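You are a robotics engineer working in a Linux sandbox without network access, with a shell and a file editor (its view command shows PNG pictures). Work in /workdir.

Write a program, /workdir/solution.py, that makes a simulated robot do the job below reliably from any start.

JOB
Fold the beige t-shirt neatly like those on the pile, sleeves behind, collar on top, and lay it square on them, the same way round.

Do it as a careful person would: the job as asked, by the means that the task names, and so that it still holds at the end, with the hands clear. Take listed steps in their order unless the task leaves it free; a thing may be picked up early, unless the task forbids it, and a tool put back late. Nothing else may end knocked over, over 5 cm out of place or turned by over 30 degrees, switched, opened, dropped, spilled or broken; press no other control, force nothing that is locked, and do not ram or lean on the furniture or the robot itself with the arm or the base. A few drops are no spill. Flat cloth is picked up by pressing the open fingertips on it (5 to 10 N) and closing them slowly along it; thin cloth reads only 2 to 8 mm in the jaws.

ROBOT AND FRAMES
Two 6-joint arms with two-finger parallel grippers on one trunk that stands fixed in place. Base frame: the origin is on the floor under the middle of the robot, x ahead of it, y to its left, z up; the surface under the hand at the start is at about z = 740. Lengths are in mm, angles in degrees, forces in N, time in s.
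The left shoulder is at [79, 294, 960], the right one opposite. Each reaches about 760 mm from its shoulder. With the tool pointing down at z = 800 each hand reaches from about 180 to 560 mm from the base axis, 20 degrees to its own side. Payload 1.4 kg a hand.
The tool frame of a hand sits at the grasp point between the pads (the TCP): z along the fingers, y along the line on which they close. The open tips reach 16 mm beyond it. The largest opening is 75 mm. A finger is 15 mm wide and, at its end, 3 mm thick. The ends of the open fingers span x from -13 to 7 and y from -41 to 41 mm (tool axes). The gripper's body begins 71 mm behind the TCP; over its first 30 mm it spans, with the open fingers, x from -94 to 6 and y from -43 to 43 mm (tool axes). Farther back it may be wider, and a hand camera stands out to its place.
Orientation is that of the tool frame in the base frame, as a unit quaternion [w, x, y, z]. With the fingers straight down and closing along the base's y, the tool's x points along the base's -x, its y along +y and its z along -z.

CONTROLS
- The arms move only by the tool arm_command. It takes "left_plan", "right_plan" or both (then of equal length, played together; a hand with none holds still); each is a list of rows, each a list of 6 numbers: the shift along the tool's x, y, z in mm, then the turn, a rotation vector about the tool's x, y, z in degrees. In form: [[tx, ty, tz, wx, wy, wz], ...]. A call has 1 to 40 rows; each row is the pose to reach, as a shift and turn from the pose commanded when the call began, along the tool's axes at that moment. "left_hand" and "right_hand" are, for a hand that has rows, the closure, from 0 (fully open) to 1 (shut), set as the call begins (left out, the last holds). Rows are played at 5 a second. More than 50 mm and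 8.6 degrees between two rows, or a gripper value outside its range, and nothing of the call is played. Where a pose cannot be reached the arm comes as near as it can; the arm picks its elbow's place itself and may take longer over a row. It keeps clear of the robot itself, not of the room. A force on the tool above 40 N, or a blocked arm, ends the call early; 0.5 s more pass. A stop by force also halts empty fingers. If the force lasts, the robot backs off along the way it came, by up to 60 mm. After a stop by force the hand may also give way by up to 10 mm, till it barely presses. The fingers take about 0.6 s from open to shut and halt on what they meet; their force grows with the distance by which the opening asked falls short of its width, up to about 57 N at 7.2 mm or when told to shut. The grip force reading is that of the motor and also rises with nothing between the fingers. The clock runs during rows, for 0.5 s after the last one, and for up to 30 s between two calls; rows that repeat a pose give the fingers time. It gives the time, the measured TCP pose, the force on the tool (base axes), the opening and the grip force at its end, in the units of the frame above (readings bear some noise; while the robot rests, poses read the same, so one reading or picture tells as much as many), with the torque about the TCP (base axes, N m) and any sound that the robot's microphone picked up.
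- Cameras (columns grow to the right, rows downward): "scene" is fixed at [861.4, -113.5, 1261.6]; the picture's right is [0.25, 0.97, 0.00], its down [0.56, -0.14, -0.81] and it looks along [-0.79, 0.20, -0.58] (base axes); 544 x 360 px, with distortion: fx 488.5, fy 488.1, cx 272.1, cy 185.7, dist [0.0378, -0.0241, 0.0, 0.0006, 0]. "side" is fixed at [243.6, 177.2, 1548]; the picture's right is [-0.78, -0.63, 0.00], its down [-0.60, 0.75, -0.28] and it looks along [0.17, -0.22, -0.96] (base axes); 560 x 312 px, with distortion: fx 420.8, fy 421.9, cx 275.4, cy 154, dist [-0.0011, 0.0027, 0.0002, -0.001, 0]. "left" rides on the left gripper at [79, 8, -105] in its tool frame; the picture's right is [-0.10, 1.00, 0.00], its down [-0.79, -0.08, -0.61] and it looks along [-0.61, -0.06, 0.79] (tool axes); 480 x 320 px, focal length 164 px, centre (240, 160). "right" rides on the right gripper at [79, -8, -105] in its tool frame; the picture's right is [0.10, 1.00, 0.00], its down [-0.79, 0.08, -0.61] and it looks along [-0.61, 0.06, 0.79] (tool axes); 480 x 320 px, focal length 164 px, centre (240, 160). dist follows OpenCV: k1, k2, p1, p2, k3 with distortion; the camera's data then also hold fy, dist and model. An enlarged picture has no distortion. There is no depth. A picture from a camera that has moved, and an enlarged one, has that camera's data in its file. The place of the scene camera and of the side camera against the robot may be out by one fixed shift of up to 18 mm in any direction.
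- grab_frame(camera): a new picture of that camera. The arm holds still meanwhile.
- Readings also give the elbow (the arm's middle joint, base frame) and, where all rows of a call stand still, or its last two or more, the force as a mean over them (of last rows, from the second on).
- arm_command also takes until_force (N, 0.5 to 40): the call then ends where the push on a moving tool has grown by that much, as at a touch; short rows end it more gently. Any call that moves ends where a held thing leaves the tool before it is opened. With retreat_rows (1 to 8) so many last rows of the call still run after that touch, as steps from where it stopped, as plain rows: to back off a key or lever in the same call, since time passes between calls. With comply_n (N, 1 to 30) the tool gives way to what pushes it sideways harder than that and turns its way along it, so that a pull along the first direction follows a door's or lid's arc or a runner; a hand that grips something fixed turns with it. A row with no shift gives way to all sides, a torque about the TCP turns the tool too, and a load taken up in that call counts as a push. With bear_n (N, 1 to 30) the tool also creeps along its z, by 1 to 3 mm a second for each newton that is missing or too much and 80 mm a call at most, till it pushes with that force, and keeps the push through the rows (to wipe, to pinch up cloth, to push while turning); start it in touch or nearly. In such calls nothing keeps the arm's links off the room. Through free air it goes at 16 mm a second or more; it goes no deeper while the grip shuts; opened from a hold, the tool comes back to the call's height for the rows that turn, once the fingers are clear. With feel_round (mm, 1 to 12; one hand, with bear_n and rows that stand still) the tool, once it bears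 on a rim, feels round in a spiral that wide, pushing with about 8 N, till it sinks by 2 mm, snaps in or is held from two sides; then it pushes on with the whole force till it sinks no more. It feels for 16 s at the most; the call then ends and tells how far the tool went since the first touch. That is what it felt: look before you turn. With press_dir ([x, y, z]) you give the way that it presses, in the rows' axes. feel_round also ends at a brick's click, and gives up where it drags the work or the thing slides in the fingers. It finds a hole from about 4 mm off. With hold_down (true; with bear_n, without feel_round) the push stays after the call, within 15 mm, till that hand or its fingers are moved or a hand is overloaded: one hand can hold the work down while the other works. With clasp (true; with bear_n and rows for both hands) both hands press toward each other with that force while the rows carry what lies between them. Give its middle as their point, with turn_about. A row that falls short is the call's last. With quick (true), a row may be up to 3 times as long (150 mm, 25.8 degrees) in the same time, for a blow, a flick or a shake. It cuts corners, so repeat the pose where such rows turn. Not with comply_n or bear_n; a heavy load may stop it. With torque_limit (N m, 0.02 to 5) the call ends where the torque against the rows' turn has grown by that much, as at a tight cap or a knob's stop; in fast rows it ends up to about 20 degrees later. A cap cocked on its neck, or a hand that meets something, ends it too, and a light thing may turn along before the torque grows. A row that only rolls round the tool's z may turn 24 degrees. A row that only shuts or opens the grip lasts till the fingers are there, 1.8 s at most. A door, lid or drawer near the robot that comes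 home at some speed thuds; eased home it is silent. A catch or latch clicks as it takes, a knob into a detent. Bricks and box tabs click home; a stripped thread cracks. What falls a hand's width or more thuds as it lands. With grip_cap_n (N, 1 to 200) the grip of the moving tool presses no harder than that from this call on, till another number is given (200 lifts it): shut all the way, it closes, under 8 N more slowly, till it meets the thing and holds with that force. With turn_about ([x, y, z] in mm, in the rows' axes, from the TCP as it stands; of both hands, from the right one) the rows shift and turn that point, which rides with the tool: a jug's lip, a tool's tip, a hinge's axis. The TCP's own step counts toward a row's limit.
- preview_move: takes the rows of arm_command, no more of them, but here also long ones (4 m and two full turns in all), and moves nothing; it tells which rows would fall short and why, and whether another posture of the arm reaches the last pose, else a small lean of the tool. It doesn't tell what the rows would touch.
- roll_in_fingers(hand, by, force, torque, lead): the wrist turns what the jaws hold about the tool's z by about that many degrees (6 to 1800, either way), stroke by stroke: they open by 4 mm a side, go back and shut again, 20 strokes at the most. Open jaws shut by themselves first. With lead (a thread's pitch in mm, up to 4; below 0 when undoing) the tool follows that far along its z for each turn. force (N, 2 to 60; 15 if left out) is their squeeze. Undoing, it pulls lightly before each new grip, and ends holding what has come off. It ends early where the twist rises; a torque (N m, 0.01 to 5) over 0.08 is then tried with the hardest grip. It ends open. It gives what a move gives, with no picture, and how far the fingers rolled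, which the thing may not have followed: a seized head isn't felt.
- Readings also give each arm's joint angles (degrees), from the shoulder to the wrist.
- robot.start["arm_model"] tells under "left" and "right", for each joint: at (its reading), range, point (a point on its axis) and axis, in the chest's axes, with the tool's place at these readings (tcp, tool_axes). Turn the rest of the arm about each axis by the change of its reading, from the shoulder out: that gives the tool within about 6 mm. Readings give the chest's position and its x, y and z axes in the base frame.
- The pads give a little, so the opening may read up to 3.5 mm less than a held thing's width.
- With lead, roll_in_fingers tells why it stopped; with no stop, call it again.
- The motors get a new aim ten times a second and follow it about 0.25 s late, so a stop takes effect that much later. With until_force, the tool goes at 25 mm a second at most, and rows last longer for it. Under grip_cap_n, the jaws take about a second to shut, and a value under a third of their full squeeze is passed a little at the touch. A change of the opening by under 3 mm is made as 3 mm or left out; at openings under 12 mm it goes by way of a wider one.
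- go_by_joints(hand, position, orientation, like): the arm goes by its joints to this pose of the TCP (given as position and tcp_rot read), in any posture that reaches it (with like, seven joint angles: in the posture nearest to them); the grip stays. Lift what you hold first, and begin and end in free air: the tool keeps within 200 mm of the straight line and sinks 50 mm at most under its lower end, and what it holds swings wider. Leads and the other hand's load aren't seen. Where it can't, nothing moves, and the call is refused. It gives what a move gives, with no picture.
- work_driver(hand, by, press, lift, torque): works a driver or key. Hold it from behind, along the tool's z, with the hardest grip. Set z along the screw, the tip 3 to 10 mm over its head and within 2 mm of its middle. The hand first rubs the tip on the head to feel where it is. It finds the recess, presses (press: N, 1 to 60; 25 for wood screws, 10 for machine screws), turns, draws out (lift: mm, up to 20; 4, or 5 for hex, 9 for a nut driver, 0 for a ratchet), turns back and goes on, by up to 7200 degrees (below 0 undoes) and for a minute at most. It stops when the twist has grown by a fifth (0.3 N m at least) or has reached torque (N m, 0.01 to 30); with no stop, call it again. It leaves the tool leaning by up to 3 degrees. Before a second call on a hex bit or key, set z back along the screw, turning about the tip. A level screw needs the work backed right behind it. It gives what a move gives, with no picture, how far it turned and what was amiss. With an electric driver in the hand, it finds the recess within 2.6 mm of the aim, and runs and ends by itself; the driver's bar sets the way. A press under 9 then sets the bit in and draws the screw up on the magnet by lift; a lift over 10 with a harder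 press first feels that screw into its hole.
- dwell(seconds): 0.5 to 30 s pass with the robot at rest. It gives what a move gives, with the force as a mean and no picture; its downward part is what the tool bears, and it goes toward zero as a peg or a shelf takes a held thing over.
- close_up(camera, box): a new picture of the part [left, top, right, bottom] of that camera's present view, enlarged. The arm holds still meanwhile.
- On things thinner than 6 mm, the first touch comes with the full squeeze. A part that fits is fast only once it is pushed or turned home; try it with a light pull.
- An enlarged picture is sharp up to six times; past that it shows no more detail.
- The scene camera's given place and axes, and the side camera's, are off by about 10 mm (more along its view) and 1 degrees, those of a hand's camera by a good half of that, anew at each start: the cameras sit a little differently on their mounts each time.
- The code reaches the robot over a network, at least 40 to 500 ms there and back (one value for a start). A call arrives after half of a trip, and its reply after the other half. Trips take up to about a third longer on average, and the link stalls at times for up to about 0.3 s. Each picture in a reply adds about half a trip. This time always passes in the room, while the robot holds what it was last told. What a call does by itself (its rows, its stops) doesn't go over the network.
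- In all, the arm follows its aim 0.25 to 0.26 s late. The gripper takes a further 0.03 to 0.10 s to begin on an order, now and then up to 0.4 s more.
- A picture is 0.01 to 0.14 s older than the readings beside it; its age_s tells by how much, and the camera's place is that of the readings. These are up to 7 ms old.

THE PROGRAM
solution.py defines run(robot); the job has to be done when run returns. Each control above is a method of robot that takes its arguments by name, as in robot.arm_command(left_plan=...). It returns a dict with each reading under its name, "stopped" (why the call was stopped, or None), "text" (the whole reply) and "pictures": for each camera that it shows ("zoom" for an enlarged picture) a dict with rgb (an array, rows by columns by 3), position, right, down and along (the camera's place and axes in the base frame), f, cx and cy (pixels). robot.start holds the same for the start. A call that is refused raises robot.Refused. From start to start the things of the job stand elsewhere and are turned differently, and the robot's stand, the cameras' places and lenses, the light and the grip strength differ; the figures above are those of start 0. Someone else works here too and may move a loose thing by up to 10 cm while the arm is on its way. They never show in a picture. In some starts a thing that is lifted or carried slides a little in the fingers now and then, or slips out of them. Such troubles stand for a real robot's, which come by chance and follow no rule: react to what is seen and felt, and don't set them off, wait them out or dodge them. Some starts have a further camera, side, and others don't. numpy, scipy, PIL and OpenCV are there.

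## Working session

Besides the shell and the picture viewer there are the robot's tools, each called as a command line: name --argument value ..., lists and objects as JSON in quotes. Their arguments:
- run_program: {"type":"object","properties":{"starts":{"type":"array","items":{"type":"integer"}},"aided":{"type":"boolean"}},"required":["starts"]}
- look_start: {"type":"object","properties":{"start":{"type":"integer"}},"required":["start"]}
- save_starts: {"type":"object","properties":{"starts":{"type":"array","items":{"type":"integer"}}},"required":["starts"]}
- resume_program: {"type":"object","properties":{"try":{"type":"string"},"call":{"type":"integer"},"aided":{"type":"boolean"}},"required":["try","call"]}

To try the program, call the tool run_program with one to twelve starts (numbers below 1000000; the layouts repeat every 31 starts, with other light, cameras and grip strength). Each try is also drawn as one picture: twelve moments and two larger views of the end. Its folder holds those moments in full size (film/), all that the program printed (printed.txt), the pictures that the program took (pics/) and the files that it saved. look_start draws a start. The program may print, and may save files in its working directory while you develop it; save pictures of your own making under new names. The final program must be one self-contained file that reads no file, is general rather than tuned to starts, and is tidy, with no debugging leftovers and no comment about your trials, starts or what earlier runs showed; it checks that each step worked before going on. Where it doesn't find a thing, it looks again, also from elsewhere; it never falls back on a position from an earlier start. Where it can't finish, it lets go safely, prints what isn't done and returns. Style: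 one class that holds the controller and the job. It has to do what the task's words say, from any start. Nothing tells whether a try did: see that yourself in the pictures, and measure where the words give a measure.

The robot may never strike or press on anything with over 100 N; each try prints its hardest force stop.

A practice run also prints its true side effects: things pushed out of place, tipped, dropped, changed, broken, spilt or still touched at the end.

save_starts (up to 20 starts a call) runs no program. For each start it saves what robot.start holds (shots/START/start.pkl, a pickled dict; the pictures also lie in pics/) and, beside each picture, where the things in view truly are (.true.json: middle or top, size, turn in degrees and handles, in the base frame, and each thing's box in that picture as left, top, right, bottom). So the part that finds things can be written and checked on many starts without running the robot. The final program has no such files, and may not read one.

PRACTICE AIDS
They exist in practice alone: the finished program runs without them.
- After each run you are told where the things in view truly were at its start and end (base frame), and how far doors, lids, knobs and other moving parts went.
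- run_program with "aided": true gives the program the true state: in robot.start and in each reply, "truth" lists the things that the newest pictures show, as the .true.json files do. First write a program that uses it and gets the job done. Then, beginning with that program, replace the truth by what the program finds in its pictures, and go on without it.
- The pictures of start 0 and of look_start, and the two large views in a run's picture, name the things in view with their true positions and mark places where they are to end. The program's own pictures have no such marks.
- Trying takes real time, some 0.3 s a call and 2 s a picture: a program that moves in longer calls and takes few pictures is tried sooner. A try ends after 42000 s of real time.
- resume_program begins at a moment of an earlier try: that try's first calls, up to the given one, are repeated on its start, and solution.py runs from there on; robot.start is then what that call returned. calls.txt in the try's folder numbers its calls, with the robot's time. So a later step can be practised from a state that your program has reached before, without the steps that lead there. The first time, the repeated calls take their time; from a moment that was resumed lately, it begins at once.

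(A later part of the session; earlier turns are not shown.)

run_program --starts '[148,149,150,151,152,153,154,155,161,175,176,207]'

```text
start 148: the program ran to its end; ended at 286 s after 145 calls; force stops 0; side effects: none; picture: runs/052_start148/film.png
truly, at the start (base frame, mm): beige t-shirt middle [494.0, 53.0, 742.0], its own corners (two of the hem, then the upper outer ends) [[315.0, -168.0, 742.0], [227.0, 153.0, 742.0], [538.0, 327.0, 743.0], [671.0, -160.0, 743.0]], the middle of its top edge [690.0, 107.0, 742.0], 100% lying open; side handle middle [444.0, 470.0, 762.0], turned -75.0 degrees; water pan middle [230.0, 458.0, 772.0], turned -75.0 degrees; lid knob middle [343.0, 499.0, 757.0], turned -75.0 degrees; handle rest middle [438.0, 494.0, 750.0], turned -75.0 degrees; side handle middle [431.0, 518.0, 762.0], turned -75.0 degrees; folded beige t-shirt middle [509.0, -355.0, 771.0], turned -81.0 degrees; folded beige t-shirt middle [510.0, -347.0, 750.0], turned -84.0 degrees
truly, at the end (base frame, mm): beige t-shirt middle [492.0, -352.0, 794.0], its own corners (two of the hem, then the upper outer ends) [[577.0, -312.0, 792.0], [561.0, -398.0, 799.0], [496.0, -310.0, 792.0], [535.0, -392.0, 782.0]], the middle of its top edge [611.0, -336.0, 783.0], 30% lying open; water pan middle [230.0, 458.0, 772.0], turned -75.0 degrees; lid knob middle [343.0, 499.0, 757.0], turned -75.0 degrees; side handle middle [444.0, 470.0, 762.0], turned -75.0 degrees; side handle middle [431.0, 518.0, 762.0], turned -75.0 degrees; fire door middle [148.0, 594.0, 784.0], turned -75.0 degrees; handle rest middle [438.0, 494.0, 750.0], turned -75.0 degrees; folded beige t-shirt middle [509.0, -355.0, 771.0], turned -81.0 degrees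; folded beige t-shirt middle [510.0, -347.0, 750.0], turned -84.0 degrees; parts stand middle [123.0, 678.0, 763.0], turned -75.0 degrees
Done: the shirt lies folded on the pile; its edges are within 8 mm of the pile's, its collar within 8 mm of the middle.

start 149: the program ran to its end; ended at 248 s after 144 calls; force stops 0; side effects: none; picture: runs/052_start149/film.png
truly, at the start (base frame, mm): beige t-shirt middle [530.0, 89.0, 742.0], its own corners (two of the hem, then the upper outer ends) [[350.0, -133.0, 742.0], [262.0, 188.0, 742.0], [574.0, 363.0, 743.0], [707.0, -124.0, 743.0]], the middle of its top edge [725.0, 142.0, 742.0], 100% lying open; folded beige t-shirt middle [551.0, -290.0, 771.0], turned -70.0 degrees; folded beige t-shirt middle [550.0, -280.0, 750.0], turned -73.0 degrees; water pan middle [265.0, 493.0, 772.0], turned -75.0 degrees
truly, at the end (base frame, mm): beige t-shirt middle [535.0, -290.0, 793.0], its own corners (two of the hem, then the upper outer ends) [[605.0, -233.0, 785.0], [616.0, -319.0, 792.0], [533.0, -225.0, 791.0], [580.0, -326.0, 782.0]], the middle of its top edge [651.0, -249.0, 783.0], 29% lying open; water pan middle [265.0, 493.0, 772.0], turned -75.0 degrees; lid knob middle [378.0, 535.0, 757.0], turned -75.0 degrees; side handle middle [480.0, 505.0, 762.0], turned -75.0 degrees; side handle middle [466.0, 554.0, 762.0], turned -75.0 degrees; handle rest middle [473.0, 530.0, 750.0], turned -75.0 degrees; smoker lid middle [385.0, 682.0, 775.0], turned -75.0 degrees; folded beige t-shirt middle [551.0, -290.0, 771.0], turned -70.0 degrees; folded beige t-shirt middle [550.0, -280.0, 750.0], turned -73.0 degrees
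Done: the shirt lies folded on the pile; its edges are within 4 mm of the pile's, its collar within 2 mm of the middle.

start 150: the program ran to its end; ended at 249 s after 147 calls; force stops 0; side effects: none; picture: runs/052_start150/film.png
truly, at the start (base frame, mm): beige t-shirt middle [459.0, 18.0, 742.0], its own corners (two of the hem, then the upper outer ends) [[279.0, -204.0, 742.0], [191.0, 118.0, 742.0], [503.0, 292.0, 743.0], [636.0, -195.0, 743.0]], the middle of its top edge [654.0, 72.0, 742.0], 100% lying open; side handle middle [409.0, 435.0, 762.0], turned -75.0 degrees; water pan middle [194.0, 423.0, 772.0], turned -75.0 degrees; lid knob middle [307.0, 464.0, 757.0], turned -75.0 degrees; folded beige t-shirt middle [473.0, -386.0, 771.0], turned -79.0 degrees; folded beige t-shirt middle [474.0, -378.0, 750.0], turned -82.0 degrees; handle rest middle [402.0, 459.0, 750.0], turned -75.0 degrees; side handle middle [396.0, 483.0, 762.0], turned -75.0 degrees
truly, at the end (base frame, mm): beige t-shirt middle [453.0, -381.0, 793.0], its own corners (two of the hem, then the upper outer ends) [[530.0, -348.0, 786.0], [528.0, -423.0, 790.0], [457.0, -329.0, 791.0], [493.0, -423.0, 782.0]], the middle of its top edge [574.0, -364.0, 783.0], 29% lying open; lid knob middle [307.0, 464.0, 757.0], turned -75.0 degrees; water pan middle [194.0, 423.0, 772.0], turned -75.0 degrees; side handle middle [409.0, 435.0, 762.0], turned -75.0 degrees; handle rest middle [402.0, 459.0, 750.0], turned -75.0 degrees; fire door middle [112.0, 558.0, 784.0], turned -75.0 degrees; folded beige t-shirt middle [473.0, -386.0, 771.0], turned -79.0 degrees; folded beige t-shirt middle [474.0, -378.0, 750.0], turned -82.0 degrees; parts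 stand middle [88.0, 642.0, 763.0], turned -75.0 degrees
Done: the shirt lies folded on the pile; its edges are within 12 mm of the pile's, its collar within 8 mm of the middle.

start 151: the program ran to its end; ended at 281 s after 145 calls; force stops 0; side effects: none; picture: runs/052_start151/film.png
truly, at the start (base frame, mm): beige t-shirt middle [494.0, 53.0, 742.0], its own corners (two of the hem, then the upper outer ends) [[315.0, -168.0, 742.0], [227.0, 153.0, 742.0], [538.0, 327.0, 743.0], [671.0, -160.0, 743.0]], the middle of its top edge [690.0, 107.0, 742.0], 100% lying open; water pan middle [230.0, 458.0, 772.0], turned -75.0 degrees; side handle middle [444.0, 470.0, 762.0], turned -75.0 degrees; lid knob middle [343.0, 499.0, 757.0], turned -75.0 degrees; folded beige t-shirt middle [576.0, -368.0, 771.0], turned -87.0 degrees; folded beige t-shirt middle [578.0, -362.0, 750.0], turned -90.0 degrees; handle rest middle [438.0, 494.0, 750.0], turned -75.0 degrees; side handle middle [431.0, 518.0, 762.0], turned -75.0 degrees
truly, at the end (base frame, mm): beige t-shirt middle [559.0, -366.0, 794.0], its own corners (two of the hem, then the upper outer ends) [[647.0, -328.0, 795.0], [626.0, -429.0, 794.0], [571.0, -310.0, 795.0], [600.0, -414.0, 782.0]], the middle of its top edge [679.0, -362.0, 783.0], 28% lying open; water pan middle [230.0, 458.0, 772.0], turned -75.0 degrees; lid knob middle [343.0, 499.0, 757.0], turned -75.0 degrees; side handle middle [444.0, 470.0, 762.0], turned -75.0 degrees; side handle middle [431.0, 518.0, 762.0], turned -75.0 degrees; fire door middle [148.0, 594.0, 784.0], turned -75.0 degrees; handle rest middle [438.0, 494.0, 750.0], turned -75.0 degrees; folded beige t-shirt middle [576.0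, -368.0, 771.0], turned -87.0 degrees; parts stand middle [123.0, 678.0, 763.0], turned -75.0 degrees; folded beige t-shirt middle [578.0, -362.0, 750.0], turned -90.0 degrees
Done: the shirt lies folded on the pile; its edges are within 8 mm of the pile's, its collar within 2 mm of the middle.

start 152: the program ran to its end; ended at 267 s after 147 calls; force stops 0; side effects: none; picture: runs/052_start152/film.png
truly, at the start (base frame, mm): beige t-shirt middle [459.0, 18.0, 742.0], its own corners (two of the hem, then the upper outer ends) [[279.0, -204.0, 742.0], [191.0, 118.0, 742.0], [503.0, 292.0, 743.0], [636.0, -195.0, 743.0]], the middle of its top edge [654.0, 72.0, 742.0], 100% lying open; water pan middle [194.0, 423.0, 772.0], turned -75.0 degrees; side handle middle [409.0, 435.0, 762.0], turned -75.0 degrees; lid knob middle [307.0, 464.0, 757.0], turned -75.0 degrees; handle rest middle [402.0, 459.0, 750.0], turned -75.0 degrees; side handle middle [396.0, 483.0, 762.0], turned -75.0 degrees
truly, at the end (base frame, mm): beige t-shirt middle [513.0, -405.0, 793.0], its own corners (two of the hem, then the upper outer ends) [[594.0, -372.0, 785.0], [588.0, -462.0, 793.0], [520.0, -350.0, 794.0], [561.0, -456.0, 782.0]], the middle of its top edge [634.0, -388.0, 783.0], 29% lying open; lid knob middle [307.0, 464.0, 757.0], turned -75.0 degrees; water pan middle [194.0, 423.0, 772.0], turned -75.0 degrees; side handle middle [409.0, 435.0, 762.0], turned -75.0 degrees; side handle middle [396.0, 483.0, 762.0], turned -75.0 degrees; handle rest middle [402.0, 459.0, 750.0], turned -75.0 degrees; smoker lid middle [314.0, 611.0, 775.0], turned -75.0 degrees; folded beige t-shirt middle [524.0, -404.0, 771.0], turned -83.0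 degrees; folded beige t-shirt middle [525.0, -396.0, 750.0], turned -85.0 degrees; parts stand middle [88.0, 642.0, 763.0], turned -75.0 degrees
Done: the shirt lies folded on the pile; its edges are within 2 mm of the pile's, its collar within 2 mm of the middle.

start 153: the program ran to its end; ended at 241 s after 145 calls; force stops 0; side effects: none; picture: runs/052_start153/film.png
truly, at the start (base frame, mm): beige t-shirt middle [494.0, 53.0, 742.0], its own corners (two of the hem, then the upper outer ends) [[315.0, -168.0, 742.0], [227.0, 153.0, 742.0], [538.0, 327.0, 743.0], [671.0, -160.0, 743.0]], the middle of its top edge [690.0, 107.0, 742.0], 100% lying open; water pan middle [230.0, 458.0, 772.0], turned -75.0 degrees; side handle middle [444.0, 470.0, 762.0], turned -75.0 degrees; lid knob middle [343.0, 499.0, 757.0], turned -75.0 degrees; handle rest middle [438.0, 494.0, 750.0], turned -75.0 degrees; side handle middle [431.0, 518.0, 762.0], turned -75.0 degrees; folded beige t-shirt middle [502.0, -347.0, 771.0], turned -72.0 degrees; folded beige t-shirt middle [502.0, -338.0, 750.0], turned -74.0 degrees
truly, at the end (base frame, mm): beige t-shirt middle [485.0, -349.0, 793.0], its own corners (two of the hem, then the upper outer ends) [[569.0, -284.0, 784.0], [557.0, -390.0, 790.0], [483.0, -293.0, 794.0], [542.0, -380.0, 782.0]], the middle of its top edge [600.0, -317.0, 783.0], 29% lying open; water pan middle [230.0, 458.0, 772.0], turned -75.0 degrees; lid knob middle [343.0, 499.0, 757.0], turned -75.0 degrees; side handle middle [444.0, 470.0, 762.0], turned -75.0 degrees; side handle middle [431.0, 518.0, 762.0], turned -75.0 degrees; fire door middle [148.0, 594.0, 784.0], turned -75.0 degrees; handle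 rest middle [438.0, 494.0, 750.0], turned -75.0 degrees; smoker lid middle [349.0, 646.0, 775.0], turned -75.0 degrees; folded beige t-shirt middle [502.0, -347.0, 771.0], turned -72.0 degrees; folded beige t-shirt middle [502.0, -338.0, 750.0], turned -74.0 degrees; parts stand middle [123.0, 678.0, 763.0], turned -75.0 degrees
Done: the shirt lies folded on the pile; its edges are within 6 mm of the pile's, its collar within 2 mm of the middle.

start 154: the program ran to its end; ended at 251 s after 146 calls; force stops 0; side effects: none; picture: runs/052_start154/film.png
truly, at the start (base frame, mm): beige t-shirt middle [459.0, -53.0, 742.0], its own corners (two of the hem, then the upper outer ends) [[279.0, -274.0, 742.0], [191.0, 47.0, 742.0], [503.0, 221.0, 743.0], [636.0, -266.0, 743.0]], the middle of its top edge [654.0, 1.0, 742.0], 100% lying open; side handle middle [409.0, 364.0, 762.0], turned -75.0 degrees; water pan middle [194.0, 352.0, 772.0], turned -75.0 degrees; lid knob middle [307.0, 393.0, 757.0], turned -75.0 degrees; handle rest middle [402.0, 388.0, 750.0], turned -75.0 degrees; side handle middle [396.0, 412.0, 762.0], turned -75.0 degrees; folded beige t-shirt middle [502.0, -456.0, 771.0], turned -61.0 degrees; folded beige t-shirt middle [504.0, -449.0, 750.0], turned -63.0 degrees
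truly, at the end (base frame, mm): beige t-shirt middle [490.0, -463.0, 794.0], its own corners (two of the hem, then the upper outer ends) [[557.0, -404.0, 784.0], [568.0, -479.0, 802.0], [486.0, -409.0, 791.0], [535.0, -491.0, 790.0]], the middle of its top edge [594.0, -405.0, 783.0], 29% lying open; lid knob middle [307.0, 393.0, 757.0], turned -75.0 degrees; water pan middle [194.0, 352.0, 772.0], turned -75.0 degrees; fire door middle [112.0, 488.0, 784.0], turned -75.0 degrees; smoker lid middle [314.0, 540.0, 775.0], turned -75.0 degrees; side handle middle [396.0, 412.0, 762.0], turned -75.0 degrees; side handle middle [409.0, 364.0, 762.0], turned -75.0 degrees; handle rest middle [402.0, 388.0, 750.0], turned -75.0 degrees; parts stand middle [88.0, 572.0, 763.0], turned -75.0 degrees; folded beige t-shirt middle [502.0, -456.0, 771.0], turned -61.0 degrees; folded beige t-shirt middle [504.0, -449.0, 750.0], turned -63.0 degrees; fire bowl middle [238.0, 753.0, 790.0], turned -75.0 degrees; leaflet middle [606.0, 605.0, 873.0], turned -75.0 degrees
Done: the shirt lies folded on the pile; its edges are within 6 mm of the pile's, its collar within 2 mm of the middle.

start 155: the program ran to its end; ended at 287 s after 145 calls; force stops 0; side effects: none; picture: runs/052_start155/film.png
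truly, at the start (base frame, mm): beige t-shirt middle [494.0, 53.0, 742.0], its own corners (two of the hem, then the upper outer ends) [[315.0, -168.0, 742.0], [227.0, 153.0, 742.0], [538.0, 327.0, 743.0], [671.0, -160.0, 743.0]], the middle of its top edge [690.0, 107.0, 742.0], 100% lying open; folded beige t-shirt middle [522.0, -326.0, 771.0], turned -80.0 degrees; folded beige t-shirt middle [523.0, -318.0, 750.0], turned -83.0 degrees; water pan middle [230.0, 458.0, 772.0], turned -75.0 degrees; lid knob middle [343.0, 499.0, 757.0], turned -75.0 degrees; side handle middle [444.0, 470.0, 762.0], turned -75.0 degrees; handle rest middle [438.0, 494.0, 750.0], turned -75.0 degrees; side handle middle [431.0, 518.0, 762.0], turned -75.0 degrees
truly, at the end (base frame, mm): beige t-shirt middle [504.0, -318.0, 793.0], its own corners (two of the hem, then the upper outer ends) [[594.0, -274.0, 786.0], [578.0, -368.0, 801.0], [501.0, -266.0, 795.0], [549.0, -361.0, 782.0]], the middle of its top edge [624.0, -299.0, 783.0], 28% lying open; water pan middle [230.0, 458.0, 772.0], turned -75.0 degrees; smoker lid middle [349.0, 646.0, 775.0], turned -75.0 degrees; folded beige t-shirt middle [522.0, -326.0, 771.0], turned -80.0 degrees; folded beige t-shirt middle [523.0, -318.0, 750.0], turned -83.0 degrees; parts stand middle [123.0, 678.0, 763.0], turned -75.0 degrees
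Done: the shirt lies folded on the pile; its edges are within 8 mm of the pile's, its collar within 10 mm of the middle.

start 161: the program ran to its end; ended at 244 s after 147 calls; force stops 0; side effects: none; picture: runs/052_start161/film.png
truly, at the start (base frame, mm): beige t-shirt middle [459.0, 160.0, 742.0], its own corners (two of the hem, then the upper outer ends) [[279.0, -62.0, 742.0], [191.0, 259.0, 742.0], [503.0, 433.0, 743.0], [636.0, -54.0, 743.0]], the middle of its top edge [654.0, 213.0, 742.0], 100% lying open; water pan middle [194.0, 564.0, 772.0], turned -75.0 degrees; folded beige t-shirt middle [487.0, -283.0, 771.0], turned -88.0 degrees; side handle middle [409.0, 576.0, 762.0], turned -75.0 degrees; folded beige t-shirt middle [489.0, -277.0, 750.0], turned -90.0 degrees; lid knob middle [307.0, 605.0, 757.0], turned -75.0 degrees; handle rest middle [402.0, 600.0, 750.0], turned -75.0 degrees; side handle middle [396.0, 624.0, 762.0], turned -75.0 degrees
truly, at the end (base frame, mm): beige t-shirt middle [471.0, -280.0, 794.0], its own corners (two of the hem, then the upper outer ends) [[542.0, -239.0, 794.0], [530.0, -336.0, 795.0], [493.0, -229.0, 795.0], [507.0, -325.0, 782.0]], the middle of its top edge [594.0, -279.0, 783.0], 30% lying open; water pan middle [194.0, 564.0, 772.0], turned -75.0 degrees; lid knob middle [307.0, 605.0, 757.0], turned -75.0 degrees; side handle middle [409.0, 576.0, 762.0], turned -75.0 degrees; side handle middle [396.0, 624.0, 762.0], turned -75.0 degrees; handle rest middle [402.0, 600.0, 750.0], turned -75.0 degrees; folded beige t-shirt middle [487.0, -283.0, 771.0], turned -88.0 degrees; folded beige t-shirt middle [489.0, -277.0, 750.0], turned -90.0 degrees; fire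 door middle [112.0, 700.0, 784.0], turned -75.0 degrees
Done: the shirt lies folded on the pile; its edges are within 8 mm of the pile's, its collar within 4 mm of the middle.

start 175: the program ran to its end; ended at 274 s after 147 calls; force stops 0; side effects: none; picture: runs/052_start175/film.png
truly, at the start (base frame, mm): beige t-shirt middle [459.0, 89.0, 742.0], its own corners (two of the hem, then the upper outer ends) [[279.0, -133.0, 742.0], [191.0, 188.0, 742.0], [503.0, 363.0, 743.0], [636.0, -124.0, 743.0]], the middle of its top edge [654.0, 142.0, 742.0], 100% lying open; side handle middle [409.0, 505.0, 762.0], turned -75.0 degrees; water pan middle [194.0, 493.0, 772.0], turned -75.0 degrees; lid knob middle [307.0, 535.0, 757.0], turned -75.0 degrees; handle rest middle [402.0, 530.0, 750.0], turned -75.0 degrees; side handle middle [396.0, 554.0, 762.0], turned -75.0 degrees; folded beige t-shirt middle [496.0, -330.0, 771.0], turned -82.0 degrees; folded beige t-shirt middle [497.0, -322.0, 750.0], turned -85.0 degrees
truly, at the end (base frame, mm): beige t-shirt middle [480.0, -336.0, 794.0], its own corners (two of the hem, then the upper outer ends) [[565.0, -291.0, 783.0], [553.0, -370.0, 798.0], [496.0, -294.0, 790.0], [522.0, -372.0, 782.0]], the middle of its top edge [597.0, -322.0, 783.0], 30% lying open; water pan middle [194.0, 493.0, 772.0], turned -75.0 degrees; lid knob middle [307.0, 535.0, 757.0], turned -75.0 degrees; side handle middle [409.0, 505.0, 762.0], turned -75.0 degrees; side handle middle [396.0, 554.0, 762.0], turned -75.0 degrees; handle rest middle [402.0, 530.0, 750.0], turned -75.0 degrees; folded beige t-shirt middle [496.0, -330.0, 771.0], turned -82.0 degrees; smoker lid middle [314.0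, 682.0, 775.0], turned -75.0 degrees; folded beige t-shirt middle [497.0, -322.0, 750.0], turned -85.0 degrees; parts stand middle [88.0, 713.0, 763.0], turned -75.0 degrees
Done: the shirt lies folded on the pile; its edges are within 8 mm of the pile's, its collar within 2 mm of the middle.

start 176: the program ran to its end; ended at 297 s after 155 calls; force stops 0; side effects: none; picture: runs/052_start176/film.png
truly, at the start (base frame, mm): beige t-shirt middle [459.0, 18.0, 742.0], its own corners (two of the hem, then the upper outer ends) [[279.0, -204.0, 742.0], [191.0, 118.0, 742.0], [503.0, 292.0, 743.0], [636.0, -195.0, 743.0]], the middle of its top edge [654.0, 72.0, 742.0], 100% lying open; side handle middle [409.0, 435.0, 762.0], turned -75.0 degrees; water pan middle [194.0, 423.0, 772.0], turned -75.0 degrees; lid knob middle [307.0, 464.0, 757.0], turned -75.0 degrees; handle rest middle [402.0, 459.0, 750.0], turned -75.0 degrees; side handle middle [396.0, 483.0, 762.0], turned -75.0 degrees; folded beige t-shirt middle [481.0, -375.0, 771.0], turned -87.0 degrees; folded beige t-shirt middle [483.0, -369.0, 750.0], turned -90.0 degrees
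truly, at the end (base frame, mm): beige t-shirt middle [461.0, -369.0, 793.0], its own corners (two of the hem, then the upper outer ends) [[550.0, -333.0, 784.0], [529.0, -422.0, 795.0], [475.0, -321.0, 792.0], [504.0, -417.0, 782.0]], the middle of its top edge [584.0, -361.0, 783.0], 30% lying open; lid knob middle [307.0, 464.0, 757.0], turned -75.0 degrees; water pan middle [194.0, 423.0, 772.0], turned -75.0 degrees; side handle middle [409.0, 435.0, 762.0], turned -75.0 degrees; side handle middle [396.0, 483.0, 762.0], turned -75.0 degrees; handle rest middle [402.0, 459.0, 750.0], turned -75.0 degrees; fire door middle [112.0, 558.0, 784.0], turned -75.0 degrees; smoker lid middle [314.0, 611.0, 775.0], turned -75.0 degrees; folded beige t-shirt middle [481.0, -375.0, 771.0], turned -87.0 degrees; folded beige t-shirt middle [483.0, -369.0, 750.0], turned -90.0 degrees; parts stand middle [88.0, 642.0, 763.0], turned -75.0 degrees
Done: the shirt lies folded on the pile; its edges are within 12 mm of the pile's, its collar within 10 mm of the middle.

start 207: the program ran to its end; ended at 247 s after 155 calls; force stops 0; side effects: none; picture: runs/052_start207/film.png
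truly, at the start (base frame, mm): beige t-shirt middle [459.0, 18.0, 742.0], its own corners (two of the hem, then the upper outer ends) [[279.0, -204.0, 742.0], [191.0, 118.0, 742.0], [503.0, 292.0, 743.0], [636.0, -195.0, 743.0]], the middle of its top edge [654.0, 72.0, 742.0], 100% lying open; side handle middle [409.0, 435.0, 762.0], turned -75.0 degrees; water pan middle [194.0, 423.0, 772.0], turned -75.0 degrees; folded beige t-shirt middle [481.0, -375.0, 771.0], turned -87.0 degrees; folded beige t-shirt middle [483.0, -369.0, 750.0], turned -90.0 degrees; lid knob middle [307.0, 464.0, 757.0], turned -75.0 degrees; handle rest middle [402.0, 459.0, 750.0], turned -75.0 degrees; side handle middle [396.0, 483.0, 762.0], turned -75.0 degrees
truly, at the end (base frame, mm): beige t-shirt middle [466.0, -377.0, 793.0], its own corners (two of the hem, then the upper outer ends) [[552.0, -343.0, 784.0], [540.0, -428.0, 796.0], [486.0, -338.0, 790.0], [500.0, -418.0, 782.0]], the middle of its top edge [586.0, -370.0, 783.0], 30% lying open; lid knob middle [307.0, 464.0, 757.0], turned -75.0 degrees; water pan middle [194.0, 423.0, 772.0], turned -75.0 degrees; side handle middle [409.0, 435.0, 762.0], turned -75.0 degrees; side handle middle [396.0, 483.0, 762.0], turned -75.0 degrees; handle rest middle [402.0, 459.0, 750.0], turned -75.0 degrees; fire door middle [112.0, 558.0, 784.0], turned -75.0 degrees; smoker lid middle [314.0, 611.0, 775.0], turned -75.0 degrees; folded beige t-shirt middle [481.0, -375.0, 771.0], turned -87.0 degrees; folded beige t-shirt middle [483.0, -369.0, 750.0], turned -90.0 degrees; parts stand middle [88.0, 642.0, 763.0], turned -75.0 degrees
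Done: the shirt lies folded on the pile; its edges are within 8 mm of the pile's, its collar within 4 mm of the middle.
```

```bash
cd /workdir && cp solution.py dev/sol_052.py && cat dev/last.py && python3 dev/last.py 052 148,149,150,151,152,153 a && python3 dev/last.py 052 154,155,161,175,176,207 b && ls -la dev/a.png dev/b.png
```

```text
# last.py run starts out : the program's last picture of each start, cropped about the pile
import sys,glob,cv2,numpy as np
run,starts=int(sys.argv[1]),sys.argv[2].split(','); ims=[]
for k in starts:
    f=sorted(glob.glob(f'/workdir/runs/{run:03d}_start{k}/pics/*_right.png'))[-1]; im=cv2.imread(f)
    im=np.rot90(im[0:150,160:330],1); im=cv2.resize(np.ascontiguousarray(im),None,fx=2.2,fy=2.2,interpolation=cv2.INTER_CUBIC); cv2.putText(im,k,(2,14),0,.5,(0,255,255),1); ims.append(im)
while len(ims)%4: ims.append(ims[0]*0)
cv2.imwrite(f'/workdir/dev/{sys.argv[3]}.png',np.vstack([np.hstack(ims[i:i+4]) for i in range(0,len(ims),4)]))
-rw-r--r-- 1 agent agent 799065 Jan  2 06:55 dev/a.png
-rw-r--r-- 1 agent agent 803363 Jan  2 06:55 dev/b.png
```

View /workdir/dev/a.png

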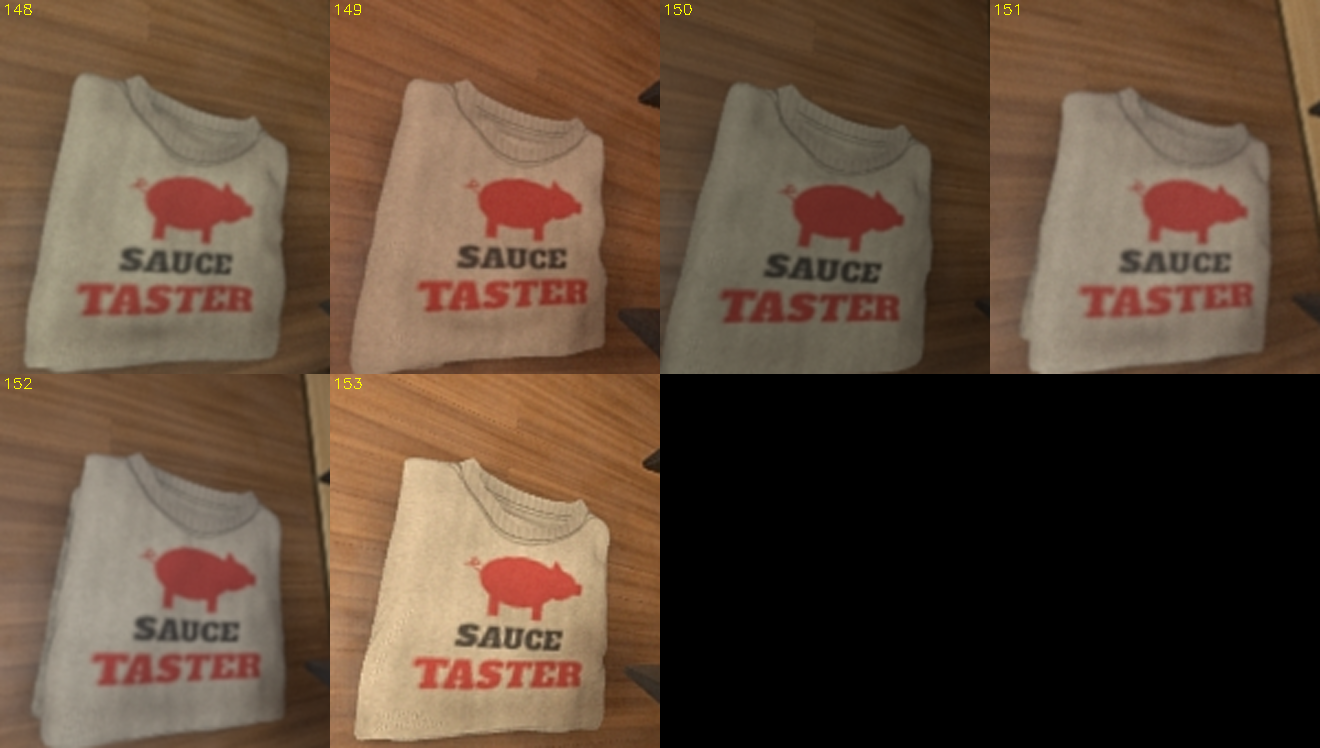

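View /workdir/dev/b.png

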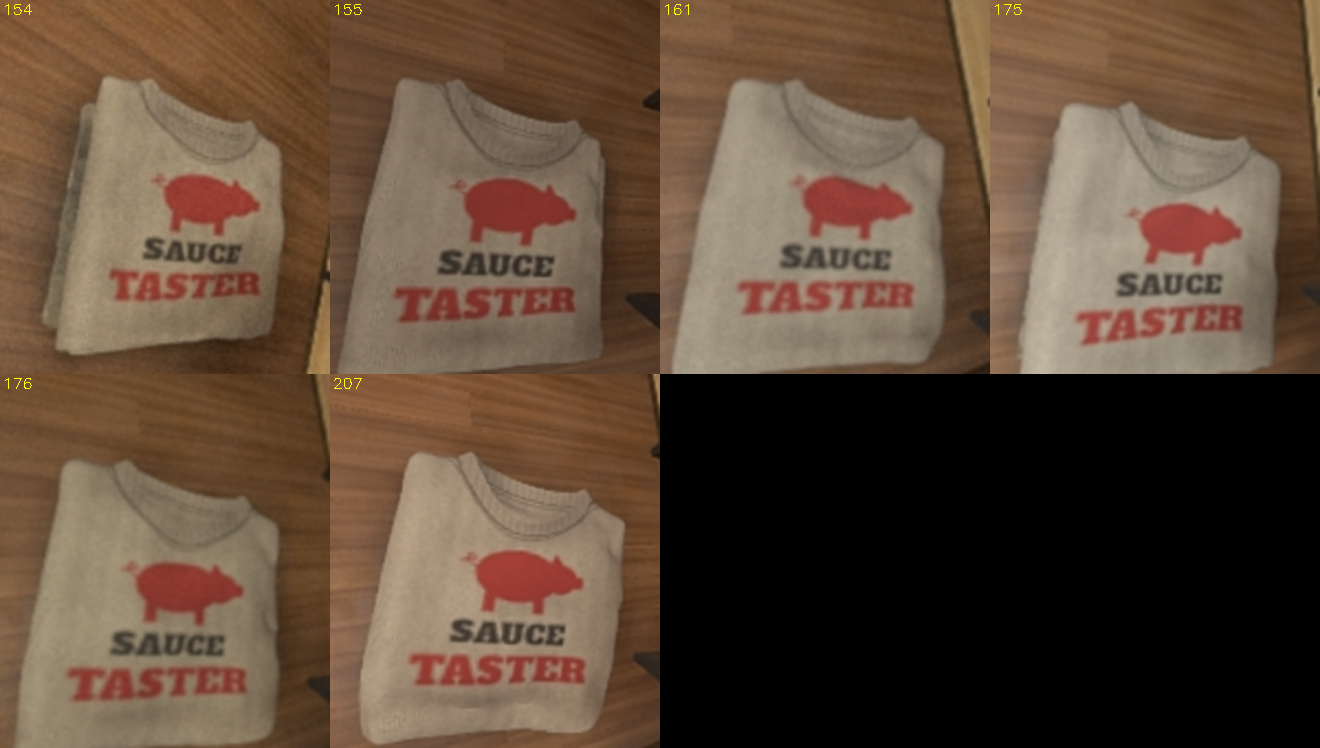

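```bash
cd /workdir && ls runs/052_start161 runs/052_start161/film && python3 - <<'E'
import numpy as np
# start: pile top middle, turn, true middle of the shirt's top edge, true shirt middle
d={148:((509,-355),-81,(611,-336),(492,-352)),149:((551,-290),-70,(651,-249),(535,-290)),150:((473,-386),-79,(574,-364),(453,-381)),
151:((576,-368),-87,(679,-362),(559,-366)),152:((524,-404),-83,(634,-388),(513,-405)),153:((502,-347),-72,(600,-317),(485,-349)),
154:((502,-456),-61,(594,-405),(490,-463)),155:((522,-326),-80,(624,-299),(504,-318)),161:((487,-283),-88,(594,-279),(471,-280)),
175:((496,-330),-82,(597,-322),(480,-336)),176:((481,-375),-87,(584,-361),(461,-369)),207:((481,-375),-87,(586,-370),(466,-377))}
for k,(p,t,c,m) in d.items():
    a=np.radians(t+90);R=np.array([[np.cos(a),np.sin(a)],[-np.sin(a),np.cos(a)]])
    cu=R@(np.array(c)-p);mu=R@(np.array(m)-p)
    print(k,'collar u,v',cu.round(0),'middle u,v',mu.round(0),'axis turn',round(float(np.degrees(np.arctan2(*(cu-mu)[::-1]))),1))
E
```

```text
runs/052_start161:
calls.txt
film
film.png
pics
printed.txt
solution.py

runs/052_start161/film:
00_0s.png
01_20s.png
02_40s.png
03_51s.png
04_68s.png
05_90s.png
06_109s.png
07_133s.png
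08_157s.png
09_178s.png
10_211s.png
11_244s.png
148 collar u,v [104.   3.] middle u,v [-16.   6.] axis turn -1.3
149 collar u,v [108.   4.] middle u,v [-15.   5.] axis turn -0.5
150 collar u,v [103.   2.] middle u,v [-19.   9.] axis turn -3.0
151 collar u,v [103.   1.] middle u,v [-17.   3.] axis turn -1.1
152 collar u,v [111.   2.] middle u,v [-11.   0.] axis turn 1.0
153 collar u,v [102.  -2.] middle u,v [-17.   3.] axis turn -2.5
154 collar u,v [105.   0.] middle u,v [-14.  -0.] axis turn 0.1
155 collar u,v [105.   9.] middle u,v [-16.  11.] axis turn -1.0
161 collar u,v [107.   0.] middle u,v [-16.   4.] axis turn -1.5
175 collar u,v [101.  -6.] middle u,v [-17.  -4.] axis turn -1.2
176 collar u,v [104.   9.] middle u,v [-20.   7.] axis turn 0.7
207 collar u,v [105.  -1.] middle u,v [-15.  -1.] axis turn 0.3
```

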